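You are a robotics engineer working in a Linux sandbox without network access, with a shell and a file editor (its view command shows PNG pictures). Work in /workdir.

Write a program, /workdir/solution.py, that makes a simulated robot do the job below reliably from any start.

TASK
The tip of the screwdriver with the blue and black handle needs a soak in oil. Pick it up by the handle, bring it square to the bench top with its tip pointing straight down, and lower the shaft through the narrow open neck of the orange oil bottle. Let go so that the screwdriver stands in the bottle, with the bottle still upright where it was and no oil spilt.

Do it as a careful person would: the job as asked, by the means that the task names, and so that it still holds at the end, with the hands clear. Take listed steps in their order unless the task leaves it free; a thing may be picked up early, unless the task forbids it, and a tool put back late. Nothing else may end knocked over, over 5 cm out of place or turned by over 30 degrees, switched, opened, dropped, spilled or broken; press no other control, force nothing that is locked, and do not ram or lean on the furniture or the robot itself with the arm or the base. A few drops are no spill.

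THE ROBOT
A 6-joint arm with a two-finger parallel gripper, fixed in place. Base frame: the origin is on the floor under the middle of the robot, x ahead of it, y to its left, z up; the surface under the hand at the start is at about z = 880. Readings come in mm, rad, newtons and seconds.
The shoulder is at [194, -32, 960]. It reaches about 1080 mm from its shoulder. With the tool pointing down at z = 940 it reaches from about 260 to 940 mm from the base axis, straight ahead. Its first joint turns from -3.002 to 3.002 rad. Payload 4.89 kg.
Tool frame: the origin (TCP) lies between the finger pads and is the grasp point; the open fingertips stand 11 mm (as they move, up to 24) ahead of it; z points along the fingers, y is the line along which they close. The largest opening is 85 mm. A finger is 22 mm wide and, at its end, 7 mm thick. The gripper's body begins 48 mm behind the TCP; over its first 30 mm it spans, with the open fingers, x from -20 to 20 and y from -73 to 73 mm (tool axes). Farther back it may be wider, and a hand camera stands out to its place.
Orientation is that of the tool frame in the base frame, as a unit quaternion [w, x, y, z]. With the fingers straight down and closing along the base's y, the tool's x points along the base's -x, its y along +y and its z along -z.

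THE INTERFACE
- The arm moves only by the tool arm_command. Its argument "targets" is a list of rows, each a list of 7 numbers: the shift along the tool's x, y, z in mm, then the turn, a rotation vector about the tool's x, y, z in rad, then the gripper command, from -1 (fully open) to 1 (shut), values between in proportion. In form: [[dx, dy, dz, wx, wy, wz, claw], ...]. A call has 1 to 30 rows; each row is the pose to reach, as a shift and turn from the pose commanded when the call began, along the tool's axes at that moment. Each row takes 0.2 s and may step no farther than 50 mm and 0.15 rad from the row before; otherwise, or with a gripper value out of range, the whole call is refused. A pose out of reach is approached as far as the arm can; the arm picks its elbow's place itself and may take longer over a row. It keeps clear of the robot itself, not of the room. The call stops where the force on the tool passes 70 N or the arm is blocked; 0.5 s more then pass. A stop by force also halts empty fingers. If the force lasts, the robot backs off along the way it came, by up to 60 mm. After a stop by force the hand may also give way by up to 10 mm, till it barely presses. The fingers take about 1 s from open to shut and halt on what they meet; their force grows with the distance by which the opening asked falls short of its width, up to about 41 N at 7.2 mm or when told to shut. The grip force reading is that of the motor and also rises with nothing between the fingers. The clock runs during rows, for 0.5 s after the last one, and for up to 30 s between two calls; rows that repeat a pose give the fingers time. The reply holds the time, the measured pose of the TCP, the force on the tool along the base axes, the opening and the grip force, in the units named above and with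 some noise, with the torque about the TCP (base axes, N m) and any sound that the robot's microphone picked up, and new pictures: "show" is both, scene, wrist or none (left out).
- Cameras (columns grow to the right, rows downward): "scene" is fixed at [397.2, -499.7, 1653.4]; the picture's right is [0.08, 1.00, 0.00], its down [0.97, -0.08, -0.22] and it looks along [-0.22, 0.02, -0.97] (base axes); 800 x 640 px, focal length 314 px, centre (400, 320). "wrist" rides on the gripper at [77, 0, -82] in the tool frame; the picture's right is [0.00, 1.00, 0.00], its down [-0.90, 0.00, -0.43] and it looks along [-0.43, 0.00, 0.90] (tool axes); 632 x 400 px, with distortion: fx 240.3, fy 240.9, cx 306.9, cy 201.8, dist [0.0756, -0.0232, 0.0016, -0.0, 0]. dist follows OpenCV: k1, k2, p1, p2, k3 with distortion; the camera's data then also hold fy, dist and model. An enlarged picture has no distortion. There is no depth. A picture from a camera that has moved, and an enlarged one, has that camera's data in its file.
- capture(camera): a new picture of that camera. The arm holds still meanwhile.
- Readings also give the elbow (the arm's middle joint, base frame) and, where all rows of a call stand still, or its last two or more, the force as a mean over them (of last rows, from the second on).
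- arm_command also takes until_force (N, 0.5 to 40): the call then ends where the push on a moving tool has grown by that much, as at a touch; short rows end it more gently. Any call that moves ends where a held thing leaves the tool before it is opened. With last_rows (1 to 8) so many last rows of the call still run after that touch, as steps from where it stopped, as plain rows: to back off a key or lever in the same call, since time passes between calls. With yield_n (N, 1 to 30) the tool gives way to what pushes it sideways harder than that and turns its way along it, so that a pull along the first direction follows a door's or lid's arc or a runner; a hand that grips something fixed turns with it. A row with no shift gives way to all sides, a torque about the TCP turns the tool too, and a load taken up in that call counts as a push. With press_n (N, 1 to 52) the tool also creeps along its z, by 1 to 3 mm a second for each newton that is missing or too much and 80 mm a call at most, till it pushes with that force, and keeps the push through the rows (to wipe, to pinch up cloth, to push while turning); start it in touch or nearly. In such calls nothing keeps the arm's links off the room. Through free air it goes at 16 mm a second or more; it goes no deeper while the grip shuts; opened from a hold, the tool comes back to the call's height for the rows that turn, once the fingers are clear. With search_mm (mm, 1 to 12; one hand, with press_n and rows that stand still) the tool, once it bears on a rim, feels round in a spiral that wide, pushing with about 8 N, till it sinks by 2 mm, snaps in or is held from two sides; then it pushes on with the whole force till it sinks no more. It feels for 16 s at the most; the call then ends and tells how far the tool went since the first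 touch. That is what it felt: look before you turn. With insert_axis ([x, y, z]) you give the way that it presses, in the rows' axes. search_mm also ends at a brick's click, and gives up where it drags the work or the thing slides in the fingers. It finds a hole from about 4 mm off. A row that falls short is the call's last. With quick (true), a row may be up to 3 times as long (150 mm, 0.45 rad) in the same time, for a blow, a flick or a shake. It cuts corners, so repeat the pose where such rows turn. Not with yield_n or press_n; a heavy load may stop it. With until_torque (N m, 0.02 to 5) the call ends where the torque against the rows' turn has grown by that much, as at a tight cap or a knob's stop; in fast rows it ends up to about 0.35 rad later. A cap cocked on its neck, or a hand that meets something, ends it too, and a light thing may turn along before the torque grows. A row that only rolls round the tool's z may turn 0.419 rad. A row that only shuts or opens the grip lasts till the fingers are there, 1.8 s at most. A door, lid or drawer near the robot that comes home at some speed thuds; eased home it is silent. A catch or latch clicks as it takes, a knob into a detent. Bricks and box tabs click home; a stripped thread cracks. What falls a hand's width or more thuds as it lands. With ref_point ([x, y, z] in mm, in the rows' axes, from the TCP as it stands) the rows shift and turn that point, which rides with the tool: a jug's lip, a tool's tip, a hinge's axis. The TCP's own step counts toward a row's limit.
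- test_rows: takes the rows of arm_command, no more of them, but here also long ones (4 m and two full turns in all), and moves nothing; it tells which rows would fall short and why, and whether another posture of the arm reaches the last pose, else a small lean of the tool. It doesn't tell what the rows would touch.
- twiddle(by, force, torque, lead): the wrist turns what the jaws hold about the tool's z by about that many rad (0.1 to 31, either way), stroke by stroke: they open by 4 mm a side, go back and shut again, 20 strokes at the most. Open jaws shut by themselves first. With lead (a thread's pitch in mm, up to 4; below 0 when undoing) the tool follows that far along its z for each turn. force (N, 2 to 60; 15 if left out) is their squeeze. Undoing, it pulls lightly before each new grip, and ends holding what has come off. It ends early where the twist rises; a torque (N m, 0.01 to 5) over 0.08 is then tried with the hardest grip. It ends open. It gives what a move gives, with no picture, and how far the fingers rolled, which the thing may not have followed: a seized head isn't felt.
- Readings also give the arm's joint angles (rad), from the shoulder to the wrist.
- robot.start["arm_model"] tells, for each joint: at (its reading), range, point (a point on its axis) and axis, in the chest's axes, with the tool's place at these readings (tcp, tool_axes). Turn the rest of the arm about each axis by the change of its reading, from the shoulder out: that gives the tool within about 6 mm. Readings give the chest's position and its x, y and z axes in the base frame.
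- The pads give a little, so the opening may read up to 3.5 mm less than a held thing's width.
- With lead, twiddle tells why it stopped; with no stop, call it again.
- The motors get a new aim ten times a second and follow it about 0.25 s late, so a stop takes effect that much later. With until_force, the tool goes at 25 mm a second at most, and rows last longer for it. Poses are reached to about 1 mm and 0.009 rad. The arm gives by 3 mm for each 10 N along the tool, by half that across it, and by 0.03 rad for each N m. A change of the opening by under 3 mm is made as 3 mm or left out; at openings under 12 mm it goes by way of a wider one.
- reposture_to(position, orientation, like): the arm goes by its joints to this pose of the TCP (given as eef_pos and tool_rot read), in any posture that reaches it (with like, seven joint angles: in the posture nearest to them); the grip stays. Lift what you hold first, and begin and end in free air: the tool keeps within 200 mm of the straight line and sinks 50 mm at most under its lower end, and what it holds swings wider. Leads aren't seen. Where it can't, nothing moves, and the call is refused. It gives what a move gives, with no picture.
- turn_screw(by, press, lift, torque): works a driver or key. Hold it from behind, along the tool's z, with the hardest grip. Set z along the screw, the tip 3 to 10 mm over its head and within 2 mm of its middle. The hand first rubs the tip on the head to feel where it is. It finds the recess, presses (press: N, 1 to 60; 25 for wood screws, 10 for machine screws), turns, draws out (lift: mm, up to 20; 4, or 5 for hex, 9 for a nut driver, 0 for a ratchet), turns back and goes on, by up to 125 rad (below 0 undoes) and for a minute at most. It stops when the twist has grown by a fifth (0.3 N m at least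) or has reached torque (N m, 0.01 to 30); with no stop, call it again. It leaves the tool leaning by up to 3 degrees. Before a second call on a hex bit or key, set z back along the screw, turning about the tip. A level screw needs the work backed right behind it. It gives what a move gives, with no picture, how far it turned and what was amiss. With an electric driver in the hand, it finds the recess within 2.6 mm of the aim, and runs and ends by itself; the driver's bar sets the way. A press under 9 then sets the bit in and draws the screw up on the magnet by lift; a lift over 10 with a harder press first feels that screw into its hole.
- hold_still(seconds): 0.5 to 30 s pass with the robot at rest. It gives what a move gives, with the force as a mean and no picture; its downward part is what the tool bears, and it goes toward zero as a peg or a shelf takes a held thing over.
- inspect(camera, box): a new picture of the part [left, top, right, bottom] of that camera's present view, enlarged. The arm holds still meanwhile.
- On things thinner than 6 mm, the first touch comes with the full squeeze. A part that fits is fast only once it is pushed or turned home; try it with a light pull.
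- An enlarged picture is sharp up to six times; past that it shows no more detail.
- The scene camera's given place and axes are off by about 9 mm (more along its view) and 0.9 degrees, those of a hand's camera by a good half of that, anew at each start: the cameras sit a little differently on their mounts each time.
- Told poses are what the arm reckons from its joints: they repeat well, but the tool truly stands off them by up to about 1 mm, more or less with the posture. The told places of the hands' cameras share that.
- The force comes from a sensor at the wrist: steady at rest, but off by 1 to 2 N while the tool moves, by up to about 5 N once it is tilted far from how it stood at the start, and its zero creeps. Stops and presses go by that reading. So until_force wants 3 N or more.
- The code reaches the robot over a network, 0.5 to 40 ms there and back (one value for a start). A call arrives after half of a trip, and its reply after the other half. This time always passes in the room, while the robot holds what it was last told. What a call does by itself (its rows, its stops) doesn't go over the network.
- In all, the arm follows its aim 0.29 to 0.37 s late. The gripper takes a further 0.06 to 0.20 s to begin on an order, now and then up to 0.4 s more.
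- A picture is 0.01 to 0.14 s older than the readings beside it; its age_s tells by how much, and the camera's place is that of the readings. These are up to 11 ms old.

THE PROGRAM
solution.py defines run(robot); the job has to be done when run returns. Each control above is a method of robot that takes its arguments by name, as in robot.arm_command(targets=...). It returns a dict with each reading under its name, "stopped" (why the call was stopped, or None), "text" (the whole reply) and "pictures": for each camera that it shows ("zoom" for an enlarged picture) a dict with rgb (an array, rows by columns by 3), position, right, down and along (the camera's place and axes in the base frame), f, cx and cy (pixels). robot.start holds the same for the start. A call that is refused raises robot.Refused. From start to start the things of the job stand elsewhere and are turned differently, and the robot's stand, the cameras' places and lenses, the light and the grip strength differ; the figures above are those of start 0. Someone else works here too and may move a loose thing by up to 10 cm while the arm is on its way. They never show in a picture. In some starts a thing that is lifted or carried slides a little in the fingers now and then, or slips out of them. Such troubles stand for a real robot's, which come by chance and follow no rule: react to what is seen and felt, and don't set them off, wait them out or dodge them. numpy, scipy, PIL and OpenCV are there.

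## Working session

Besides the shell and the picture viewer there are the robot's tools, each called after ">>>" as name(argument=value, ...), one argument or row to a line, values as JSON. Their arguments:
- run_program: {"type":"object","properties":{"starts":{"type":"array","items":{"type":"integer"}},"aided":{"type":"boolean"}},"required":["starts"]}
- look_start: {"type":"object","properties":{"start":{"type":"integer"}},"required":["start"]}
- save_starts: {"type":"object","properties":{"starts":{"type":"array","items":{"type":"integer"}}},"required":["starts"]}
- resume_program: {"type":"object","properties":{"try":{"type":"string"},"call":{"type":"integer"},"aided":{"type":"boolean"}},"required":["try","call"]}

Start 0 reads:
t: 0.0
eef_pos: [75.7, -513.4, 1262.2]
tool_rot: [0.0, -0.001, 1.0, 0.0]
force: [0.0, 0.0, 0.0]
torque: [0.0, 0.0, 0.0]
opening: 85.1
grip_force: 0.1
joint angles: [-1.805, 0.054, 0.0, 1.208, 1.26, 1.571, -1.805]
elbow: [62.1, -24.2, 1384.1]
chest position: [0.1, -0.0, 960.0]
chest axes: [[1.0, 0.0004, 0.0], [-0.0004, 1.0, 0.0], [0.0, 0.0, 1.0]]
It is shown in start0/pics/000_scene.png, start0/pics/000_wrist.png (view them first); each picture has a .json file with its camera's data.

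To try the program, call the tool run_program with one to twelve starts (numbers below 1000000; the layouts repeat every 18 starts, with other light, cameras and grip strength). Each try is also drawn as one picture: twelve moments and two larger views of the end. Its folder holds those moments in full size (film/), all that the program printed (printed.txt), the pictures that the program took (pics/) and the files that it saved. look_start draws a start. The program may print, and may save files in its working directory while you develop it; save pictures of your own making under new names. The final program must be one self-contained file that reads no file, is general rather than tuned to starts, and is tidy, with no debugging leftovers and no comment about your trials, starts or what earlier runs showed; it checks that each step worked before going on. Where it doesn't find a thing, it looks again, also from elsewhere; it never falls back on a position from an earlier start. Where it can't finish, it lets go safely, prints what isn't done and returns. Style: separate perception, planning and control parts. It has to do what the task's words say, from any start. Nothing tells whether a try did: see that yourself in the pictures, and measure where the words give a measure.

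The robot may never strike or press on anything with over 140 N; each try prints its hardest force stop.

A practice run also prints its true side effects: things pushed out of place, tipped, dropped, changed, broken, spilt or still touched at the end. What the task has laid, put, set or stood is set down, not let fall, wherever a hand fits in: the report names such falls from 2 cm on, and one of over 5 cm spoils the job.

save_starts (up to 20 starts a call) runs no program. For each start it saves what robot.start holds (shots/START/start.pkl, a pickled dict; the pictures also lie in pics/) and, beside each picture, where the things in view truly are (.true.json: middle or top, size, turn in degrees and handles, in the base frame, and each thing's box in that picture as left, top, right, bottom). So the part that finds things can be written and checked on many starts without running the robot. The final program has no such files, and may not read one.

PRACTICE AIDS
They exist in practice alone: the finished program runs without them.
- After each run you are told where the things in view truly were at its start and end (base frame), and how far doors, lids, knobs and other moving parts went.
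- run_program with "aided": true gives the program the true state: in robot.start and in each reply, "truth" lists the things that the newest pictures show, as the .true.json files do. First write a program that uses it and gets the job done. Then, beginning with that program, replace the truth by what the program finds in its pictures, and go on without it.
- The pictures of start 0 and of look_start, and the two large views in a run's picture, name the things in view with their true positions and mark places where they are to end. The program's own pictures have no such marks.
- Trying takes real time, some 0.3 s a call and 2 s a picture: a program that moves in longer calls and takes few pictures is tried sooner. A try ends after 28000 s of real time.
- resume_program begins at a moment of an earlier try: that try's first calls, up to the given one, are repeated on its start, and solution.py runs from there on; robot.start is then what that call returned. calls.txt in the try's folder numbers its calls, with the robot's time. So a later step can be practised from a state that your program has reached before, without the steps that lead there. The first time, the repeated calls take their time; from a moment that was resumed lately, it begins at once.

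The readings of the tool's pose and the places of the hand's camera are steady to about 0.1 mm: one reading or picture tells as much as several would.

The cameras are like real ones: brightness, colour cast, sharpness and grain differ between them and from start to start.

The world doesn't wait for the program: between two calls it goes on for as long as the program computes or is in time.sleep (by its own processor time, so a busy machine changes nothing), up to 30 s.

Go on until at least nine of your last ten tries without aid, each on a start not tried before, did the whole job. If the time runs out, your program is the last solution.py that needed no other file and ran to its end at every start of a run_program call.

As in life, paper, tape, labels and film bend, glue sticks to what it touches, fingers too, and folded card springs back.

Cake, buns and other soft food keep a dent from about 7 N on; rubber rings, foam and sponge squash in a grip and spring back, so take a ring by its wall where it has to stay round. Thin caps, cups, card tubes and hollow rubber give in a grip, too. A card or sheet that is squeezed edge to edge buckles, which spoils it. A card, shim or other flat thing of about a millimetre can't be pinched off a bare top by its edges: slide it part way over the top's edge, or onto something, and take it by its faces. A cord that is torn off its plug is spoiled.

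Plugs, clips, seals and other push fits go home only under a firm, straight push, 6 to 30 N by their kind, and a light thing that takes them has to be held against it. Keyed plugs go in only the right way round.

```bash
cd /workdir; ls -laR . | head -50; cat start0/pics/*.json; nproc; free -g; python3 -V
```

```text
.:
total 16
drwxr-xr-x  4 agent agent 4096 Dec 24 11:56 .
drwxr-xr-x 22 root  root  4096 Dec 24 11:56 ..
drwxr-xr-x  2 agent agent 4096 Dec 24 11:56 pics
drwxr-xr-x  3 agent agent 4096 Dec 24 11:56 start0

./pics:
total 8
drwxr-xr-x 2 agent agent 4096 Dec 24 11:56 .
drwxr-xr-x 4 agent agent 4096 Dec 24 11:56 ..

./start0:
total 12
drwxr-xr-x 3 agent agent 4096 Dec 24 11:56 .
drwxr-xr-x 4 agent agent 4096 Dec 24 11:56 ..
drwxr-xr-x 2 agent agent 4096 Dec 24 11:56 pics

./start0/pics:
total 1164
drwxr-xr-x 2 agent agent   4096 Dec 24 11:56 .
drwxr-xr-x 3 agent agent   4096 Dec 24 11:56 ..
-rw-r--r-- 1 agent agent    195 Jan  1  1970 000_scene.json
-rw-r--r-- 1 agent agent 802806 Jan  1  1970 000_scene.png
-rw-r--r-- 1 agent agent    268 Jan  1  1970 000_wrist.json
-rw-r--r-- 1 agent agent 371685 Jan  1  1970 000_wrist.png
{"position": [397.2, -499.7, 1653.4], "right": [0.0849, 0.9964, 0.0], "down": [0.9715, -0.0828, -0.2221], "along": [-0.2213, 0.0189, -0.975], "f": 314.3, "cx": 400.0, "cy": 320.0, "age_s": 0.083}{"position": [-1.0, -513.4, 1344.3], "right": [-0.0037, 1.0, -0.0011], "down": [0.903, 0.0038, 0.4297], "along": [0.4297, 0.0006, -0.903], "f": 240.3, "cx": 306.9, "cy": 201.8, "fy": 240.9, "dist": [0.0756, -0.0232, 0.0016, -0.0, 0], "model": "radial", "age_s": 0.036}2
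               total        used        free      shared  buff/cache   available
Mem:               3           0           3           0           0           3
Swap:              0           0           0
Python 3.13.15
```

View /workdir/start0/pics/000_scene.png

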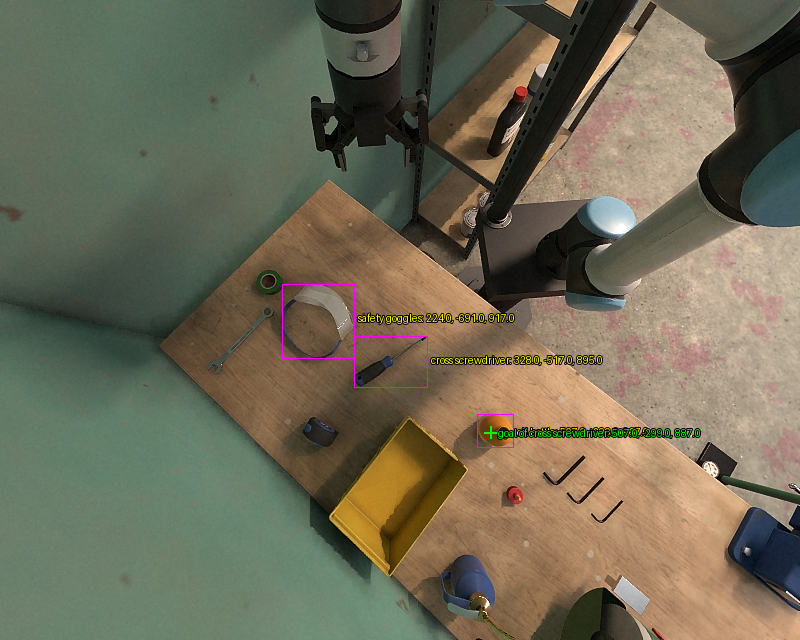

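View /workdir/start0/pics/000_wrist.png

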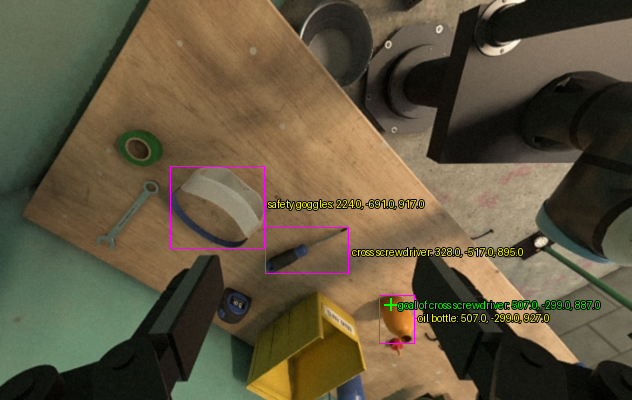

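>>> save_starts(
  starts=[0,1,2,3,4,5,6,7,8,9,10,11,12,13,14,15,16,17],
)

```text
shots/0: start.pkl, pics/000_scene.true.json, pics/000_wrist.true.json
shots/1: start.pkl, pics/000_scene.true.json, pics/000_wrist.true.json
shots/2: start.pkl, pics/000_scene.true.json, pics/000_wrist.true.json
shots/3: start.pkl, pics/000_scene.true.json, pics/000_wrist.true.json
shots/4: start.pkl, pics/000_scene.true.json, pics/000_wrist.true.json
shots/5: start.pkl, pics/000_scene.true.json, pics/000_wrist.true.json
shots/6: start.pkl, pics/000_scene.true.json, pics/000_wrist.true.json
shots/7: start.pkl, pics/000_scene.true.json, pics/000_wrist.true.json
shots/8: start.pkl, pics/000_scene.true.json, pics/000_wrist.true.json
shots/9: start.pkl, pics/000_scene.true.json, pics/000_wrist.true.json
shots/10: start.pkl, pics/000_scene.true.json, pics/000_wrist.true.json
shots/11: start.pkl, pics/000_scene.true.json, pics/000_wrist.true.json
shots/12: start.pkl, pics/000_scene.true.json, pics/000_wrist.true.json
shots/13: start.pkl, pics/000_scene.true.json, pics/000_wrist.true.json
shots/14: start.pkl, pics/000_scene.true.json, pics/000_wrist.true.json
shots/15: start.pkl, pics/000_scene.true.json, pics/000_wrist.true.json
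shots/16: start.pkl, pics/000_scene.true.json, pics/000_wrist.true.json
shots/17: start.pkl, pics/000_scene.true.json, pics/000_wrist.true.json
```

```bash
cd /workdir; ls shots/0 shots/0/pics; cat shots/0/pics/*.true.json; python3 -c "
import pickle,numpy as np
d=pickle.load(open('shots/0/start.pkl','rb'))
for k,v in d.items():
    if k=='pictures':
        for c,p in v.items(): print(c,{a:(b if a!='rgb' else b.shape) for a,b in p.items()})
    else: print(k,repr(v))
"
```

```text
shots/0:
pics
start.pkl

shots/0/pics:
000_scene.json
000_scene.png
000_scene.true.json
000_wrist.json
000_wrist.png
000_wrist.true.json
{"time_s": 0.0, "things": [{"name": "cross screwdriver", "centre": [328.0, -517.0, 895.0], "size": [204.0, 34.0, 31.0], "yaw": 119.0, "tilt": 0, "foot_top_z": [880.0, 911.0], "handles": [[355.0, -566.0, 895.0]], "box": [354, 336, 427, 387]}, {"name": "oil bottle", "centre": [507.0, -299.0, 927.0], "size": [66.0, 64.0, 94.0], "yaw": 129.0, "tilt": 0, "foot_top_z": [880.0, 974.0], "box": [477, 414, 513, 447]}, {"name": "safety goggles", "centre": [224.0, -691.0, 917.0], "size": [164.0, 159.0, 76.0], "yaw": -135.0, "tilt": 1, "foot_top_z": [879.0, 956.0], "box": [282, 284, 354, 358]}]}{"time_s": 0.0, "things": [{"name": "cross screwdriver", "centre": [328.0, -517.0, 895.0], "size": [204.0, 34.0, 31.0], "yaw": 119.0, "tilt": 0, "foot_top_z": [880.0, 911.0], "handles": [[355.0, -566.0, 895.0]], "box": [265, 227, 348, 273]}, {"name": "oil bottle", "centre": [507.0, -299.0, 927.0], "size": [66.0, 64.0, 94.0], "yaw": 129.0, "tilt": 0, "foot_top_z": [880.0, 974.0], "box": [379, 295, 414, 343]}, {"name": "safety goggles", "centre": [224.0, -691.0, 917.0], "size": [164.0, 159.0, 76.0], "yaw": -135.0, "tilt": 1, "foot_top_z": [879.0, 956.0], "box": [170, 166, 264, 248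]}]}stopped None
text 't: 0.0\neef_pos: [75.7, -513.4, 1262.2]\ntool_rot: [0.0, -0.001, 1.0, 0.0]\nforce: [0.0, 0.0, 0.0]\ntorque: [0.0, 0.0, 0.0]\nopening: 85.1\ngrip_force: 0.1\njoint angles: [-1.805, 0.054, 0.0, 1.208, 1.26, 1.571, -1.805]\nelbow: [62.1, -24.2, 1384.1]\nchest position: [0.1, -0.0, 960.0]\nchest axes: [[1.0, 0.0004, 0.0], [-0.0004, 1.0, 0.0], [0.0, 0.0, 1.0]]'
t 0.0
eef_pos [75.7, -513.4, 1262.2]
tool_rot [0.0, -0.001, 1.0, 0.0]
force [0.0, 0.0, 0.0]
torque [0.0, 0.0, 0.0]
opening 85.1
grip_force 0.1
joint angles [-1.805, 0.054, 0.0, 1.208, 1.26, 1.571, -1.805]
elbow [62.1, -24.2, 1384.1]
chest position [0.1, -0.0, 960.0]
chest axes [[1.0, 0.0004, 0.0], [-0.0004, 1.0, 0.0], [0.0, 0.0, 1.0]]
scene {'position': array([ 397.2, -499.7, 1653.4]), 'right': array([0.0849, 0.9964, 0.    ]), 'down': array([ 0.9715, -0.0828, -0.2221]), 'along': array([-0.2213,  0.0189, -0.975 ]), 'f': 314.3, 'cx': 400.0, 'cy': 320.0, 'age_s': 0.083, 'rgb': (640, 800, 3)}
wrist {'position': array([-1.0000e+00, -5.1340e+02,  1.3443e+03]), 'right': array([-0.0037,  1.    , -0.0011]), 'down': array([0.903 , 0.0038, 0.4297]), 'along': array([ 4.297e-01,  6.000e-04, -9.030e-01]), 'f': 240.3, 'cx': 306.9, 'cy': 201.8, 'fy': 240.9, 'dist': array([ 0.0756, -0.0232,  0.0016, -0.    ,  0.    ]), 'model': 'radial', 'age_s': 0.036, 'rgb': (400, 632, 3)}
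arm_model {'at': [-1.80484, 0.05341, 0.0, 1.20707, 1.26065, 1.57132, -1.80537], 'range': [[-2.96706, 2.96706], [-1.65806, 1.95477], [0.0, 0.0], [0.03491, 2.86234], [-1.15192, 4.76475], [-2.96706, 2.96706], [-3.05433, 3.05433]], 'point': [[60.0, 0.0, 0.0], [194.2, -32.0, 0.0], [194.2, -32.0, 0.0], [61.5, -23.7, 424.4], [-25.0, -386.8, 544.1], [98.5, -416.3, 544.1], [75.3, -513.5, 444.1]], 'axis': [[0.0, 0.0, 1.0], [0.9728, -0.2318, 0.0], [0.0, 0.0, 0.0], [0.9728, -0.2318, 0.0], [-0.9728, 0.2318, 0.0], [0.2318, 0.9728, -0.0001], [-0.0005, 0.0, -1.0]], 'slides': [False, False, False, False, False, False, False], 'tcp': [75.2, -513.5, 302.1], 'tool_axes': [[-1.0, -0.0006, 0.0005], [-0.0006, 1.0, 0.0], [-0.0005, 0.0, -1.0]]}
```

```bash
cd /workdir; cat > summ.py <<'E'
import pickle,json,numpy as np,cv2
for s in range(18):
    d=pickle.load(open(f'shots/{s}/start.pkl','rb'))
    t=json.load(open(f'shots/{s}/pics/000_scene.true.json'))
    print(s,d['eef_pos'],d['tool_rot'],d['joint angles'],d['chest position'],d['chest axes'][0], d['pictures']['scene']['position'], d['pictures']['scene']['f'], d['pictures']['wrist']['f'])
    for th in t['things']:
        print('    ',th['name'],th['centre'],th['size'],th['yaw'],th['tilt'],th['foot_top_z'],th.get('handles'))
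ims=[pickle.load(open(f'shots/{s}/start.pkl','rb'))['pictures']['scene']['rgb'][:,:,::-1] for s in range(18)]
for k in range(3):
    a=ims[6*k:6*k+6]
    m=np.vstack([np.hstack(a[:3]),np.hstack(a[3:])])
    cv2.imwrite(f'm{k}.jpg',m)
E
python3 summ.py
```

```text
0 [75.7, -513.4, 1262.2] [0.0, -0.001, 1.0, 0.0] [-1.805, 0.054, 0.0, 1.208, 1.26, 1.571, -1.805] [0.1, -0.0, 960.0] [1.0, 0.0004, 0.0] [ 397.2 -499.7 1653.4] 314.3 240.3
     cross screwdriver [328.0, -517.0, 895.0] [204.0, 34.0, 31.0] 119.0 0 [880.0, 911.0] [[355.0, -566.0, 895.0]]
     oil bottle [507.0, -299.0, 927.0] [66.0, 64.0, 94.0] 129.0 0 [880.0, 974.0] None
     safety goggles [224.0, -691.0, 917.0] [164.0, 159.0, 76.0] -135.0 1 [879.0, 956.0] None
1 [510.9, 122.4, 1229.3] [-0.001, 0.0, 1.0, 0.0] [-0.026, -0.08, 0.0, 1.426, 1.344, 1.571, -0.026] [0.0, 0.1, 960.1] [1.0, 0.0, 0.0] [  49.8 -642.2 1655.8] 294.8 240.3
     cross screwdriver [61.0, -574.0, 895.0] [204.0, 34.0, 31.0] 137.0 0 [880.0, 911.0] [[102.0, -613.0, 895.0]]
     oil bottle [427.0, -253.0, 927.0] [66.0, 64.0, 94.0] 151.0 0 [880.0, 974.0] NoneTraceback (most recent call last):
  File "/workdir/summ.py", line 7, in <module>
    print('    ',th['name'],th['centre'],th['size'],th['yaw'],th['tilt'],th['foot_top_z'],th.get('handles'))
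                                         ~~^^^^^^^^
KeyError: 'size'
```

```bash
cd /workdir; sed -i "s/print('    ',th\['name'\].*/print('    ',{k:v for k,v in th.items() if k!='box'})/" summ.py; python3 summ.py
```

```text
0 [75.7, -513.4, 1262.2] [0.0, -0.001, 1.0, 0.0] [-1.805, 0.054, 0.0, 1.208, 1.26, 1.571, -1.805] [0.1, -0.0, 960.0] [1.0, 0.0004, 0.0] [ 397.2 -499.7 1653.4] 314.3 240.3
     {'name': 'cross screwdriver', 'centre': [328.0, -517.0, 895.0], 'size': [204.0, 34.0, 31.0], 'yaw': 119.0, 'tilt': 0, 'foot_top_z': [880.0, 911.0], 'handles': [[355.0, -566.0, 895.0]]}
     {'name': 'oil bottle', 'centre': [507.0, -299.0, 927.0], 'size': [66.0, 64.0, 94.0], 'yaw': 129.0, 'tilt': 0, 'foot_top_z': [880.0, 974.0]}
     {'name': 'safety goggles', 'centre': [224.0, -691.0, 917.0], 'size': [164.0, 159.0, 76.0], 'yaw': -135.0, 'tilt': 1, 'foot_top_z': [879.0, 956.0]}
1 [510.9, 122.4, 1229.3] [-0.001, 0.0, 1.0, 0.0] [-0.026, -0.08, 0.0, 1.426, 1.344, 1.571, -0.026] [0.0, 0.1, 960.1] [1.0, 0.0, 0.0] [  49.8 -642.2 1655.8] 294.8 240.3
     {'name': 'cross screwdriver', 'centre': [61.0, -574.0, 895.0], 'size': [204.0, 34.0, 31.0], 'yaw': 137.0, 'tilt': 0, 'foot_top_z': [880.0, 911.0], 'handles': [[102.0, -613.0, 895.0]]}
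     {'name': 'oil bottle', 'centre': [427.0, -253.0, 927.0], 'size': [66.0, 64.0, 94.0], 'yaw': 151.0, 'tilt': 0, 'foot_top_z': [880.0, 974.0]}
     {'name': 'vice jaw', 'centre': [779.0, 310.0, 950.0], 'moves': 'slides', 'axis': [-0.71, 0.71, 0.0], 'now': -0.0, 'shut_open': [0.0, 80.0]}
     {'name': 'vice screw bar', 'centre': [726.0, 363.0, 926.0], 'handles': [[725.0, 364.0, 926.0]], 'moves': 'turns', 'axis': [0.71, -0.71, 0.0], 'pivot': [738.0, 351.0, 926.0], 'now': -0.0, 'shut_open': [0.0, 200.0]}
     {'name': '4 mm hex key', 'centre': [701.0, -73.0, 882.0], 'size': [78.0, 32.0, 6.0], 'yaw': 125.0, 'tilt': 0, 'foot_top_z': [879.0, 885.0]}
     {'name': '5 mm hex key', 'centre': [653.0, -111.0, 883.0], 'size': [92.0, 38.0, 8.0], 'yaw': 125.0, 'tilt': 0, 'foot_top_z': [879.0, 887.0]}
2 [435.8, -60.5, 1228.5] [0.0, 0.0, 1.0, 0.0] [-0.52, -0.291, 0.0, 1.595, 1.306, 1.571, -0.518] [0.1, -0.0, 960.1] [1.0, 0.0004, 0.0] [  57.6 -642.9 1498.5] 327.1 240.3
     {'name': 'cross screwdriver', 'centre': [373.0, -224.0, 895.0], 'size': [204.0, 34.0, 31.0], 'yaw': 132.0, 'tilt': 0, 'foot_top_z': [880.0, 911.0], 'handles': [[410.0, -266.0, 895.0]]}
     {'name': 'oil bottle', 'centre': [588.0, 69.0, 927.0], 'size': [66.0, 64.0, 94.0], 'yaw': -72.0, 'tilt': 0, 'foot_top_z': [880.0, 974.0]}
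     {'name': '6 mm hex key', 'centre': [701.0, -3.0, 883.0], 'size': [105.0, 44.0, 9.0], 'yaw': 125.0, 'tilt': 0, 'foot_top_z': [879.0, 888.0]}
     {'name': 'nozzle cap', 'centre': [651.0, -268.0, 899.0], 'size': [34.0, 34.0, 38.0], 'yaw': -45.0, 'tilt': 0, 'foot_top_z': [880.0, 918.0]}
3 [462.8, -102.7, 1273.9] [0.001, -0.001, 1.0, 0.0] [-0.579, -0.175, 0.0, 1.388, 1.213, 1.571, -0.579] [-0.0, 0.1, 960.1] [1.0, 0.0004, 0.0] [  59.8  646.4 1658.4] 312.0 240.3
     {'name': 'cross screwdriver', 'centre': [404.0, -162.0, 895.0], 'size': [204.0, 34.0, 31.0], 'yaw': 100.0, 'tilt': 0, 'foot_top_z': [880.0, 911.0], 'handles': [[414.0, -217.0, 895.0]]}
     {'name': 'oil bottle', 'centre': [519.0, -310.0, 927.0], 'size': [66.0, 64.0, 94.0], 'yaw': 134.0, 'tilt': 0, 'foot_top_z': [880.0, 974.0]}
4 [366.1, 130.2, 1283.2] [0.002, -0.003, 1.0, -0.002] [-0.01, -0.361, 0.0, 1.491, 1.133, 1.573, -0.016] [0.0, -0.0, 960.0] [1.0, 0.0004, 0.0] [  59.4 -645.1 1498.7] 352.4 240.3
     {'name': 'cross screwdriver', 'centre': [447.0, -352.0, 895.0], 'size': [204.0, 34.0, 31.0], 'yaw': -176.0, 'tilt': 0, 'foot_top_z': [880.0, 911.0], 'handles': [[503.0, -348.0, 895.0]]}
     {'name': 'oil bottle', 'centre': [483.0, -97.0, 927.0], 'size': [66.0, 64.0, 94.0], 'yaw': -62.0, 'tilt': 0, 'foot_top_z': [880.0, 974.0]}
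5 [381.6, -72.3, 1284.9] [0.0, 0.0, 1.0, -0.001] [-0.641, -0.367, 0.0, 1.489, 1.124, 1.571, -0.641] [0.1, 0.1, 959.9] [1.0, 0.0004, 0.0] [ 218.8 -494.2 1654.6] 373.0 240.3
     {'name': 'cross screwdriver', 'centre': [101.0, -507.0, 895.0], 'size': [204.0, 34.0, 31.0], 'yaw': 39.0, 'tilt': 0, 'foot_top_z': [880.0, 911.0], 'handles': [[57.0, -542.0, 895.0]]}
     {'name': 'oil bottle', 'centre': [591.0, -329.0, 927.0], 'size': [66.0, 64.0, 94.0], 'yaw': -98.0, 'tilt': 0, 'foot_top_z': [880.0, 974.0]}
6 [547.5, -121.6, 1203.3] [0.001, 0.0, 1.0, 0.0] [-0.515, -0.009, 0.0, 1.424, 1.417, 1.571, -0.515] [0.2, 0.2, 960.0] [1.0, 0.0004, 0.0] [  56.  -640.2 1500.2] 356.0 240.3
     {'name': 'cross screwdriver', 'centre': [398.0, -235.0, 895.0], 'size': [204.0, 34.0, 31.0], 'yaw': -146.0, 'tilt': 0, 'foot_top_z': [880.0, 911.0], 'handles': [[445.0, -204.0, 895.0]]}
     {'name': 'oil bottle', 'centre': [718.0, -118.0, 927.0], 'size': [66.0, 64.0, 94.0], 'yaw': -36.0, 'tilt': 0, 'foot_top_z': [880.0, 974.0]}
     {'name': 'nozzle cap', 'centre': [615.0, -233.0, 899.0], 'size': [34.0, 34.0, 38.0], 'yaw': -45.0, 'tilt': 0, 'foot_top_z': [880.0, 918.0]}
     {'name': '6 mm hex key', 'centre': [682.0, 49.0, 883.0], 'size': [105.0, 44.0, 9.0], 'yaw': 125.0, 'tilt': 0, 'foot_top_z': [879.0, 888.0]}
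     {'name': 'oil can', 'centre': [769.0, -330.0, 973.0], 'size': [186.0, 78.0, 186.0], 'yaw': -105.0, 'tilt': 0, 'foot_top_z': [880.0, 1066.0], 'handles': [[745.0, -418.0, 940.0]]}
     {'name': '5 mm hex key', 'centre': [729.0, 88.0, 883.0], 'size': [92.0, 38.0, 8.0], 'yaw': 125.0, 'tilt': 0, 'foot_top_z': [879.0, 887.0]}
     {'name': 'bench grinder plug', 'centre': [890.0, -366.0, 1080.0], 'size': [36.0, 40.0, 43.0], 'yaw': -135.0, 'tilt': 90, 'foot_top_z': [1060.0, 1100.0]}
     {'name': 'bench grinder wheels', 'centre': [938.0, -47.0, 1005.0], 'moves': 'turns', 'axis': [-0.71, -0.71, 0.0], 'pivot': [938.0, -47.0, 1005.0], 'now': 0.0, 'shut_open': [0.0, 180.0]}
7 [280.5, -398.7, 1222.0] [0.0, 0.0, 1.0, 0.0] [-1.365, -0.113, 0.0, 1.473, 1.36, 1.571, -1.365] [-0.1, 0.0, 960.1] [1.0, 0.0004, 0.0] [  56.1 -494.8 1496. ] 331.1 240.3
     {'name': 'cross screwdriver', 'centre': [371.0, -433.0, 895.0], 'size': [204.0, 34.0, 31.0], 'yaw': -1.0, 'tilt': 0, 'foot_top_z': [880.0, 911.0], 'handles': [[314.0, -432.0, 895.0]]}
     {'name': 'oil bottle', 'centre': [330.0, -245.0, 927.0], 'size': [66.0, 64.0, 94.0], 'yaw': 121.0, 'tilt': 0, 'foot_top_z': [880.0, 974.0]}
     {'name': 'safety goggles', 'centre': [224.0, -691.0, 917.0], 'size': [164.0, 159.0, 76.0], 'yaw': -135.0, 'tilt': 1, 'foot_top_z': [879.0, 956.0]}
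8 [512.6, -228.0, 1216.2] [0.001, -0.001, 1.0, 0.0] [-0.735, 0.009, 0.0, 1.375, 1.384, 1.569, -0.737] [-0.1, 0.0, 960.1] [1.0, 0.0004, 0.0] [ 220.1 -640.7 1497.2] 321.4 240.3
     {'name': 'cross screwdriver', 'centre': [304.0, -385.0, 895.0], 'size': [204.0, 34.0, 31.0], 'yaw': 26.0, 'tilt': 0, 'foot_top_z': [880.0, 911.0], 'handles': [[254.0, -410.0, 895.0]]}
     {'name': 'oil bottle', 'centre': [734.0, -155.0, 927.0], 'size': [66.0, 64.0, 94.0], 'yaw': 134.0, 'tilt': 0, 'foot_top_z': [880.0, 974.0]}
     {'name': 'nozzle cap', 'centre': [651.0, -268.0, 899.0], 'size': [34.0, 34.0, 38.0], 'yaw': -45.0, 'tilt': 0, 'foot_top_z': [880.0, 918.0]}
     {'name': 'spares bin', 'centre': [592.0, -521.0, 942.0], 'size': [150.0, 235.0, 125.0], 'yaw': -135.0, 'tilt': 0, 'foot_top_z': [880.0, 1005.0], 'handles': [[511.0, -440.0, 945.0]]}
     {'name': '6 mm hex key', 'centre': [685.0, -19.0, 883.0], 'size': [105.0, 44.0, 9.0], 'yaw': 125.0, 'tilt': 0, 'foot_top_z': [879.0, 888.0]}
     {'name': 'oil can', 'centre': [804.0, -365.0, 973.0], 'size': [186.0, 78.0, 186.0], 'yaw': -105.0, 'tilt': 0, 'foot_top_z': [880.0, 1066.0], 'handles': [[781.0, -453.0, 940.0]]}
9 [329.9, -427.5, 1188.5] [0.001, 0.0, 1.0, 0.0] [-1.276, -0.005, 0.0, 1.461, 1.456, 1.571, -1.276] [-0.0, 0.0, 960.1] [1.0, 0.0004, 0.0] [ 396.4 -642.3 1656.4] 338.6 240.3
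     {'name': 'cross screwdriver', 'centre': [172.0, -500.0, 895.0], 'size': [204.0, 34.0, 31.0], 'yaw': 84.0, 'tilt': 0, 'foot_top_z': [880.0, 911.0], 'handles': [[166.0, -556.0, 895.0]]}
     {'name': 'oil bottle', 'centre': [500.0, -228.0, 927.0], 'size': [66.0, 64.0, 94.0], 'yaw': -12.0, 'tilt': 0, 'foot_top_z': [880.0, 974.0]}
     {'name': 'spares bin', 'centre': [592.0, -592.0, 942.0], 'size': [150.0, 235.0, 125.0], 'yaw': -135.0, 'tilt': 0, 'foot_top_z': [880.0, 1005.0], 'handles': [[511.0, -511.0, 945.0]]}
     {'name': 'safety goggles', 'centre': [224.0, -761.0, 917.0], 'size': [164.0, 159.0, 76.0], 'yaw': -135.0, 'tilt': 1, 'foot_top_z': [879.0, 956.0]}
     {'name': 'nozzle cap', 'centre': [651.0, -339.0, 899.0], 'size': [34.0, 34.0, 38.0], 'yaw': -45.0, 'tilt': 0, 'foot_top_z': [880.0, 918.0]}
10 [471.4, 55.2, 1252.5] [0.0, 0.001, 1.0, 0.001] [-0.195, -0.192, 0.0, 1.459, 1.265, 1.571, -0.194] [0.1, 0.0, 960.1] [1.0, 0.0004, 0.0] [  50.1  637.7 1662.4] 316.6 240.3
     {'name': 'cross screwdriver', 'centre': [318.0, -426.0, 895.0], 'size': [204.0, 34.0, 31.0], 'yaw': 76.0, 'tilt': 0, 'foot_top_z': [880.0, 911.0], 'handles': [[305.0, -480.0, 895.0]]}
     {'name': 'oil bottle', 'centre': [634.0, -140.0, 927.0], 'size': [66.0, 64.0, 94.0], 'yaw': -117.0, 'tilt': 0, 'foot_top_z': [880.0, 974.0]}
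11 [117.5, -548.1, 1235.7] [0.0, 0.0, 1.0, 0.0] [-1.712, 0.129, 0.0, 1.194, 1.323, 1.571, -1.71] [0.1, -0.1, 960.1] [1.0, 0.0004, 0.0] [ 393.  -644.2 1496.9] 364.5 240.3
     {'name': 'cross screwdriver', 'centre': [159.0, -377.0, 895.0], 'size': [204.0, 34.0, 31.0], 'yaw': -123.0, 'tilt': 0, 'foot_top_z': [880.0, 911.0], 'handles': [[190.0, -329.0, 895.0]]}
     {'name': 'oil bottle', 'centre': [442.0, -307.0, 927.0], 'size': [66.0, 64.0, 94.0], 'yaw': -21.0, 'tilt': 0, 'foot_top_z': [880.0, 974.0]}
     {'name': 'safety goggles', 'centre': [189.0, -726.0, 917.0], 'size': [164.0, 159.0, 76.0], 'yaw': -135.0, 'tilt': 1, 'foot_top_z': [879.0, 956.0]}
12 [447.6, -155.6, 1281.9] [0.0, 0.0, 1.0, 0.0] [-0.71, -0.164, 0.0, 1.356, 1.194, 1.571, -0.709] [0.0, 0.0, 959.9] [1.0, 0.0004, 0.0] [ 398.9 -495.1 1654.1] 359.5 240.3
     {'name': 'cross screwdriver', 'centre': [49.0, -564.0, 895.0], 'size': [204.0, 34.0, 31.0], 'yaw': 109.0, 'tilt': 0, 'foot_top_z': [880.0, 911.0], 'handles': [[67.0, -617.0, 895.0]]}
     {'name': 'oil bottle', 'centre': [368.0, -249.0, 927.0], 'size': [66.0, 64.0, 94.0], 'yaw': -106.0, 'tilt': 0, 'foot_top_z': [880.0, 974.0]}
     {'name': '6 mm hex key', 'centre': [580.0, -195.0, 883.0], 'size': [105.0, 44.0, 9.0], 'yaw': 125.0, 'tilt': 0, 'foot_top_z': [879.0, 888.0]}
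     {'name': '5 mm hex key', 'centre': [627.0, -156.0, 883.0], 'size': [92.0, 38.0, 8.0], 'yaw': 125.0, 'tilt': 0, 'foot_top_z': [879.0, 887.0]}
     {'name': 'nozzle cap', 'centre': [615.0, -304.0, 899.0], 'size': [34.0, 34.0, 38.0], 'yaw': -45.0, 'tilt': 0, 'foot_top_z': [880.0, 918.0]}
13 [526.5, -122.6, 1225.3] [0.0, -0.001, 1.0, 0.0] [-0.539, -0.047, 0.0, 1.405, 1.358, 1.571, -0.539] [0.1, 0.1, 960.0] [1.0, 0.0004, 0.0] [ 218.6 -493.1 1655.2] 318.7 240.3
     {'name': 'cross screwdriver', 'centre': [226.0, -435.0, 895.0], 'size': [204.0, 34.0, 31.0], 'yaw': 145.0, 'tilt': 0, 'foot_top_z': [880.0, 911.0], 'handles': [[273.0, -468.0, 895.0]]}
     {'name': 'oil bottle', 'centre': [412.0, -196.0, 927.0], 'size': [66.0, 64.0, 94.0], 'yaw': 165.0, 'tilt': 0, 'foot_top_z': [880.0, 974.0]}
     {'name': '6 mm hex key', 'centre': [650.0, -125.0, 883.0], 'size': [105.0, 44.0, 9.0], 'yaw': 125.0, 'tilt': 0, 'foot_top_z': [879.0, 888.0]}
     {'name': '5 mm hex key', 'centre': [697.0, -86.0, 883.0], 'size': [92.0, 38.0, 8.0], 'yaw': 125.0, 'tilt': 0, 'foot_top_z': [879.0, 887.0]}
     {'name': 'nozzle cap', 'centre': [651.0, -339.0, 899.0], 'size': [34.0, 34.0, 38.0], 'yaw': -45.0, 'tilt': 0, 'foot_top_z': [880.0, 918.0]}
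     {'name': '4 mm hex key', 'centre': [745.0, -47.0, 882.0], 'size': [78.0, 32.0, 6.0], 'yaw': 125.0, 'tilt': 0, 'foot_top_z': [879.0, 885.0]}
14 [12.3, -544.7, 1164.6] [0.0, -0.001, 1.0, 0.0] [-1.906, 0.093, 0.0, 1.419, 1.51, 1.571, -1.908] [0.0, 0.1, 959.9] [1.0, 0.0004, 0.0] [ 393.  -499.  1495.2] 343.8 240.3
     {'name': 'cross screwdriver', 'centre': [165.0, -483.0, 895.0], 'size': [204.0, 34.0, 31.0], 'yaw': -22.0, 'tilt': 0, 'foot_top_z': [880.0, 911.0], 'handles': [[112.0, -462.0, 895.0]]}
     {'name': 'oil bottle', 'centre': [315.0, -288.0, 927.0], 'size': [66.0, 64.0, 94.0], 'yaw': 19.0, 'tilt': 0, 'foot_top_z': [880.0, 974.0]}
     {'name': 'safety goggles', 'centre': [189.0, -726.0, 917.0], 'size': [164.0, 159.0, 76.0], 'yaw': -135.0, 'tilt': 1, 'foot_top_z': [879.0, 956.0]}
     {'name': 'insulating tape', 'centre': [71.0, -848.0, 889.0], 'size': [62.0, 62.0, 19.0], 'yaw': -45.0, 'tilt': 0, 'foot_top_z': [880.0, 899.0]}
15 [182.7, -490.8, 1217.0] [0.0, 0.0, 1.0, 0.0] [-1.595, 0.007, 0.0, 1.374, 1.381, 1.571, -1.595] [-0.1, 0.1, 959.8] [1.0, 0.0004, 0.0] [ 398.7 -645.5 1493.9] 300.1 240.3
     {'name': 'cross screwdriver', 'centre': [195.0, -428.0, 895.0], 'size': [204.0, 34.0, 31.0], 'yaw': -30.0, 'tilt': 0, 'foot_top_z': [880.0, 911.0], 'handles': [[146.0, -400.0, 895.0]]}
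     {'name': 'oil bottle', 'centre': [443.0, -273.0, 927.0], 'size': [66.0, 64.0, 94.0], 'yaw': 118.0, 'tilt': 0, 'foot_top_z': [880.0, 974.0]}
     {'name': 'safety goggles', 'centre': [189.0, -726.0, 917.0], 'size': [164.0, 159.0, 76.0], 'yaw': -135.0, 'tilt': 1, 'foot_top_z': [879.0, 956.0]}
16 [421.2, -369.6, 1195.2] [0.0, 0.0, 1.0, 0.0] [-1.059, 0.024, 0.0, 1.412, 1.436, 1.571, -1.059] [0.0, -0.1, 959.9] [1.0, 0.0004, 0.0] [ 222.1 -646.4 1653.8] 324.7 240.3
     {'name': 'cross screwdriver', 'centre': [43.0, -629.0, 895.0], 'size': [204.0, 34.0, 31.0], 'yaw': -81.0, 'tilt': 0, 'foot_top_z': [880.0, 911.0], 'handles': [[35.0, -573.0, 895.0]]}
     {'name': 'oil bottle', 'centre': [481.0, -365.0, 927.0], 'size': [66.0, 64.0, 94.0], 'yaw': 22.0, 'tilt': 0, 'foot_top_z': [880.0, 974.0]}
     {'name': 'spares bin', 'centre': [627.0, -556.0, 942.0], 'size': [150.0, 235.0, 125.0], 'yaw': -135.0, 'tilt': 0, 'foot_top_z': [880.0, 1005.0], 'handles': [[546.0, -475.0, 945.0]]}
     {'name': '6 mm hex key', 'centre': [592.0, -183.0, 883.0], 'size': [105.0, 44.0, 9.0], 'yaw': 125.0, 'tilt': 0, 'foot_top_z': [879.0, 888.0]}
     {'name': 'nozzle cap', 'centre': [686.0, -304.0, 899.0], 'size': [34.0, 34.0, 38.0], 'yaw': -45.0, 'tilt': 0, 'foot_top_z': [880.0, 918.0]}
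     {'name': '5 mm hex key', 'centre': [639.0, -144.0, 883.0], 'size': [92.0, 38.0, 8.0], 'yaw': 125.0, 'tilt': 0, 'foot_top_z': [879.0, 887.0]}
17 [168.2, -494.6, 1165.1] [0.0, -0.001, 1.0, 0.0] [-1.623, -0.009, 0.0, 1.522, 1.515, 1.571, -1.625] [-0.1, -0.0, 960.2] [1.0, 0.0004, 0.0] [ 395.9 -495.8 1494.5] 395.4 240.3
     {'name': 'cross screwdriver', 'centre': [224.0, -448.0, 895.0], 'size': [204.0, 34.0, 31.0], 'yaw': -95.0, 'tilt': 0, 'foot_top_z': [880.0, 911.0], 'handles': [[229.0, -392.0, 895.0]]}
     {'name': 'oil bottle', 'centre': [492.0, -262.0, 927.0], 'size': [66.0, 64.0, 94.0], 'yaw': 108.0, 'tilt': 0, 'foot_top_z': [880.0, 974.0]}
     {'name': 'safety goggles', 'centre': [224.0, -691.0, 917.0], 'size': [164.0, 159.0, 76.0], 'yaw': -135.0, 'tilt': 1, 'foot_top_z': [879.0, 956.0]}
     {'name': 'insulating tape', 'centre': [106.0, -813.0, 889.0], 'size': [62.0, 62.0, 19.0], 'yaw': -45.0, 'tilt': 0, 'foot_top_z': [880.0, 899.0]}
     {'name': 'tape measure', 'centre': [479.0, -690.0, 913.0], 'size': [72.0, 32.0, 67.0], 'yaw': -125.0, 'tilt': 1, 'foot_top_z': [880.0, 947.0]}
```

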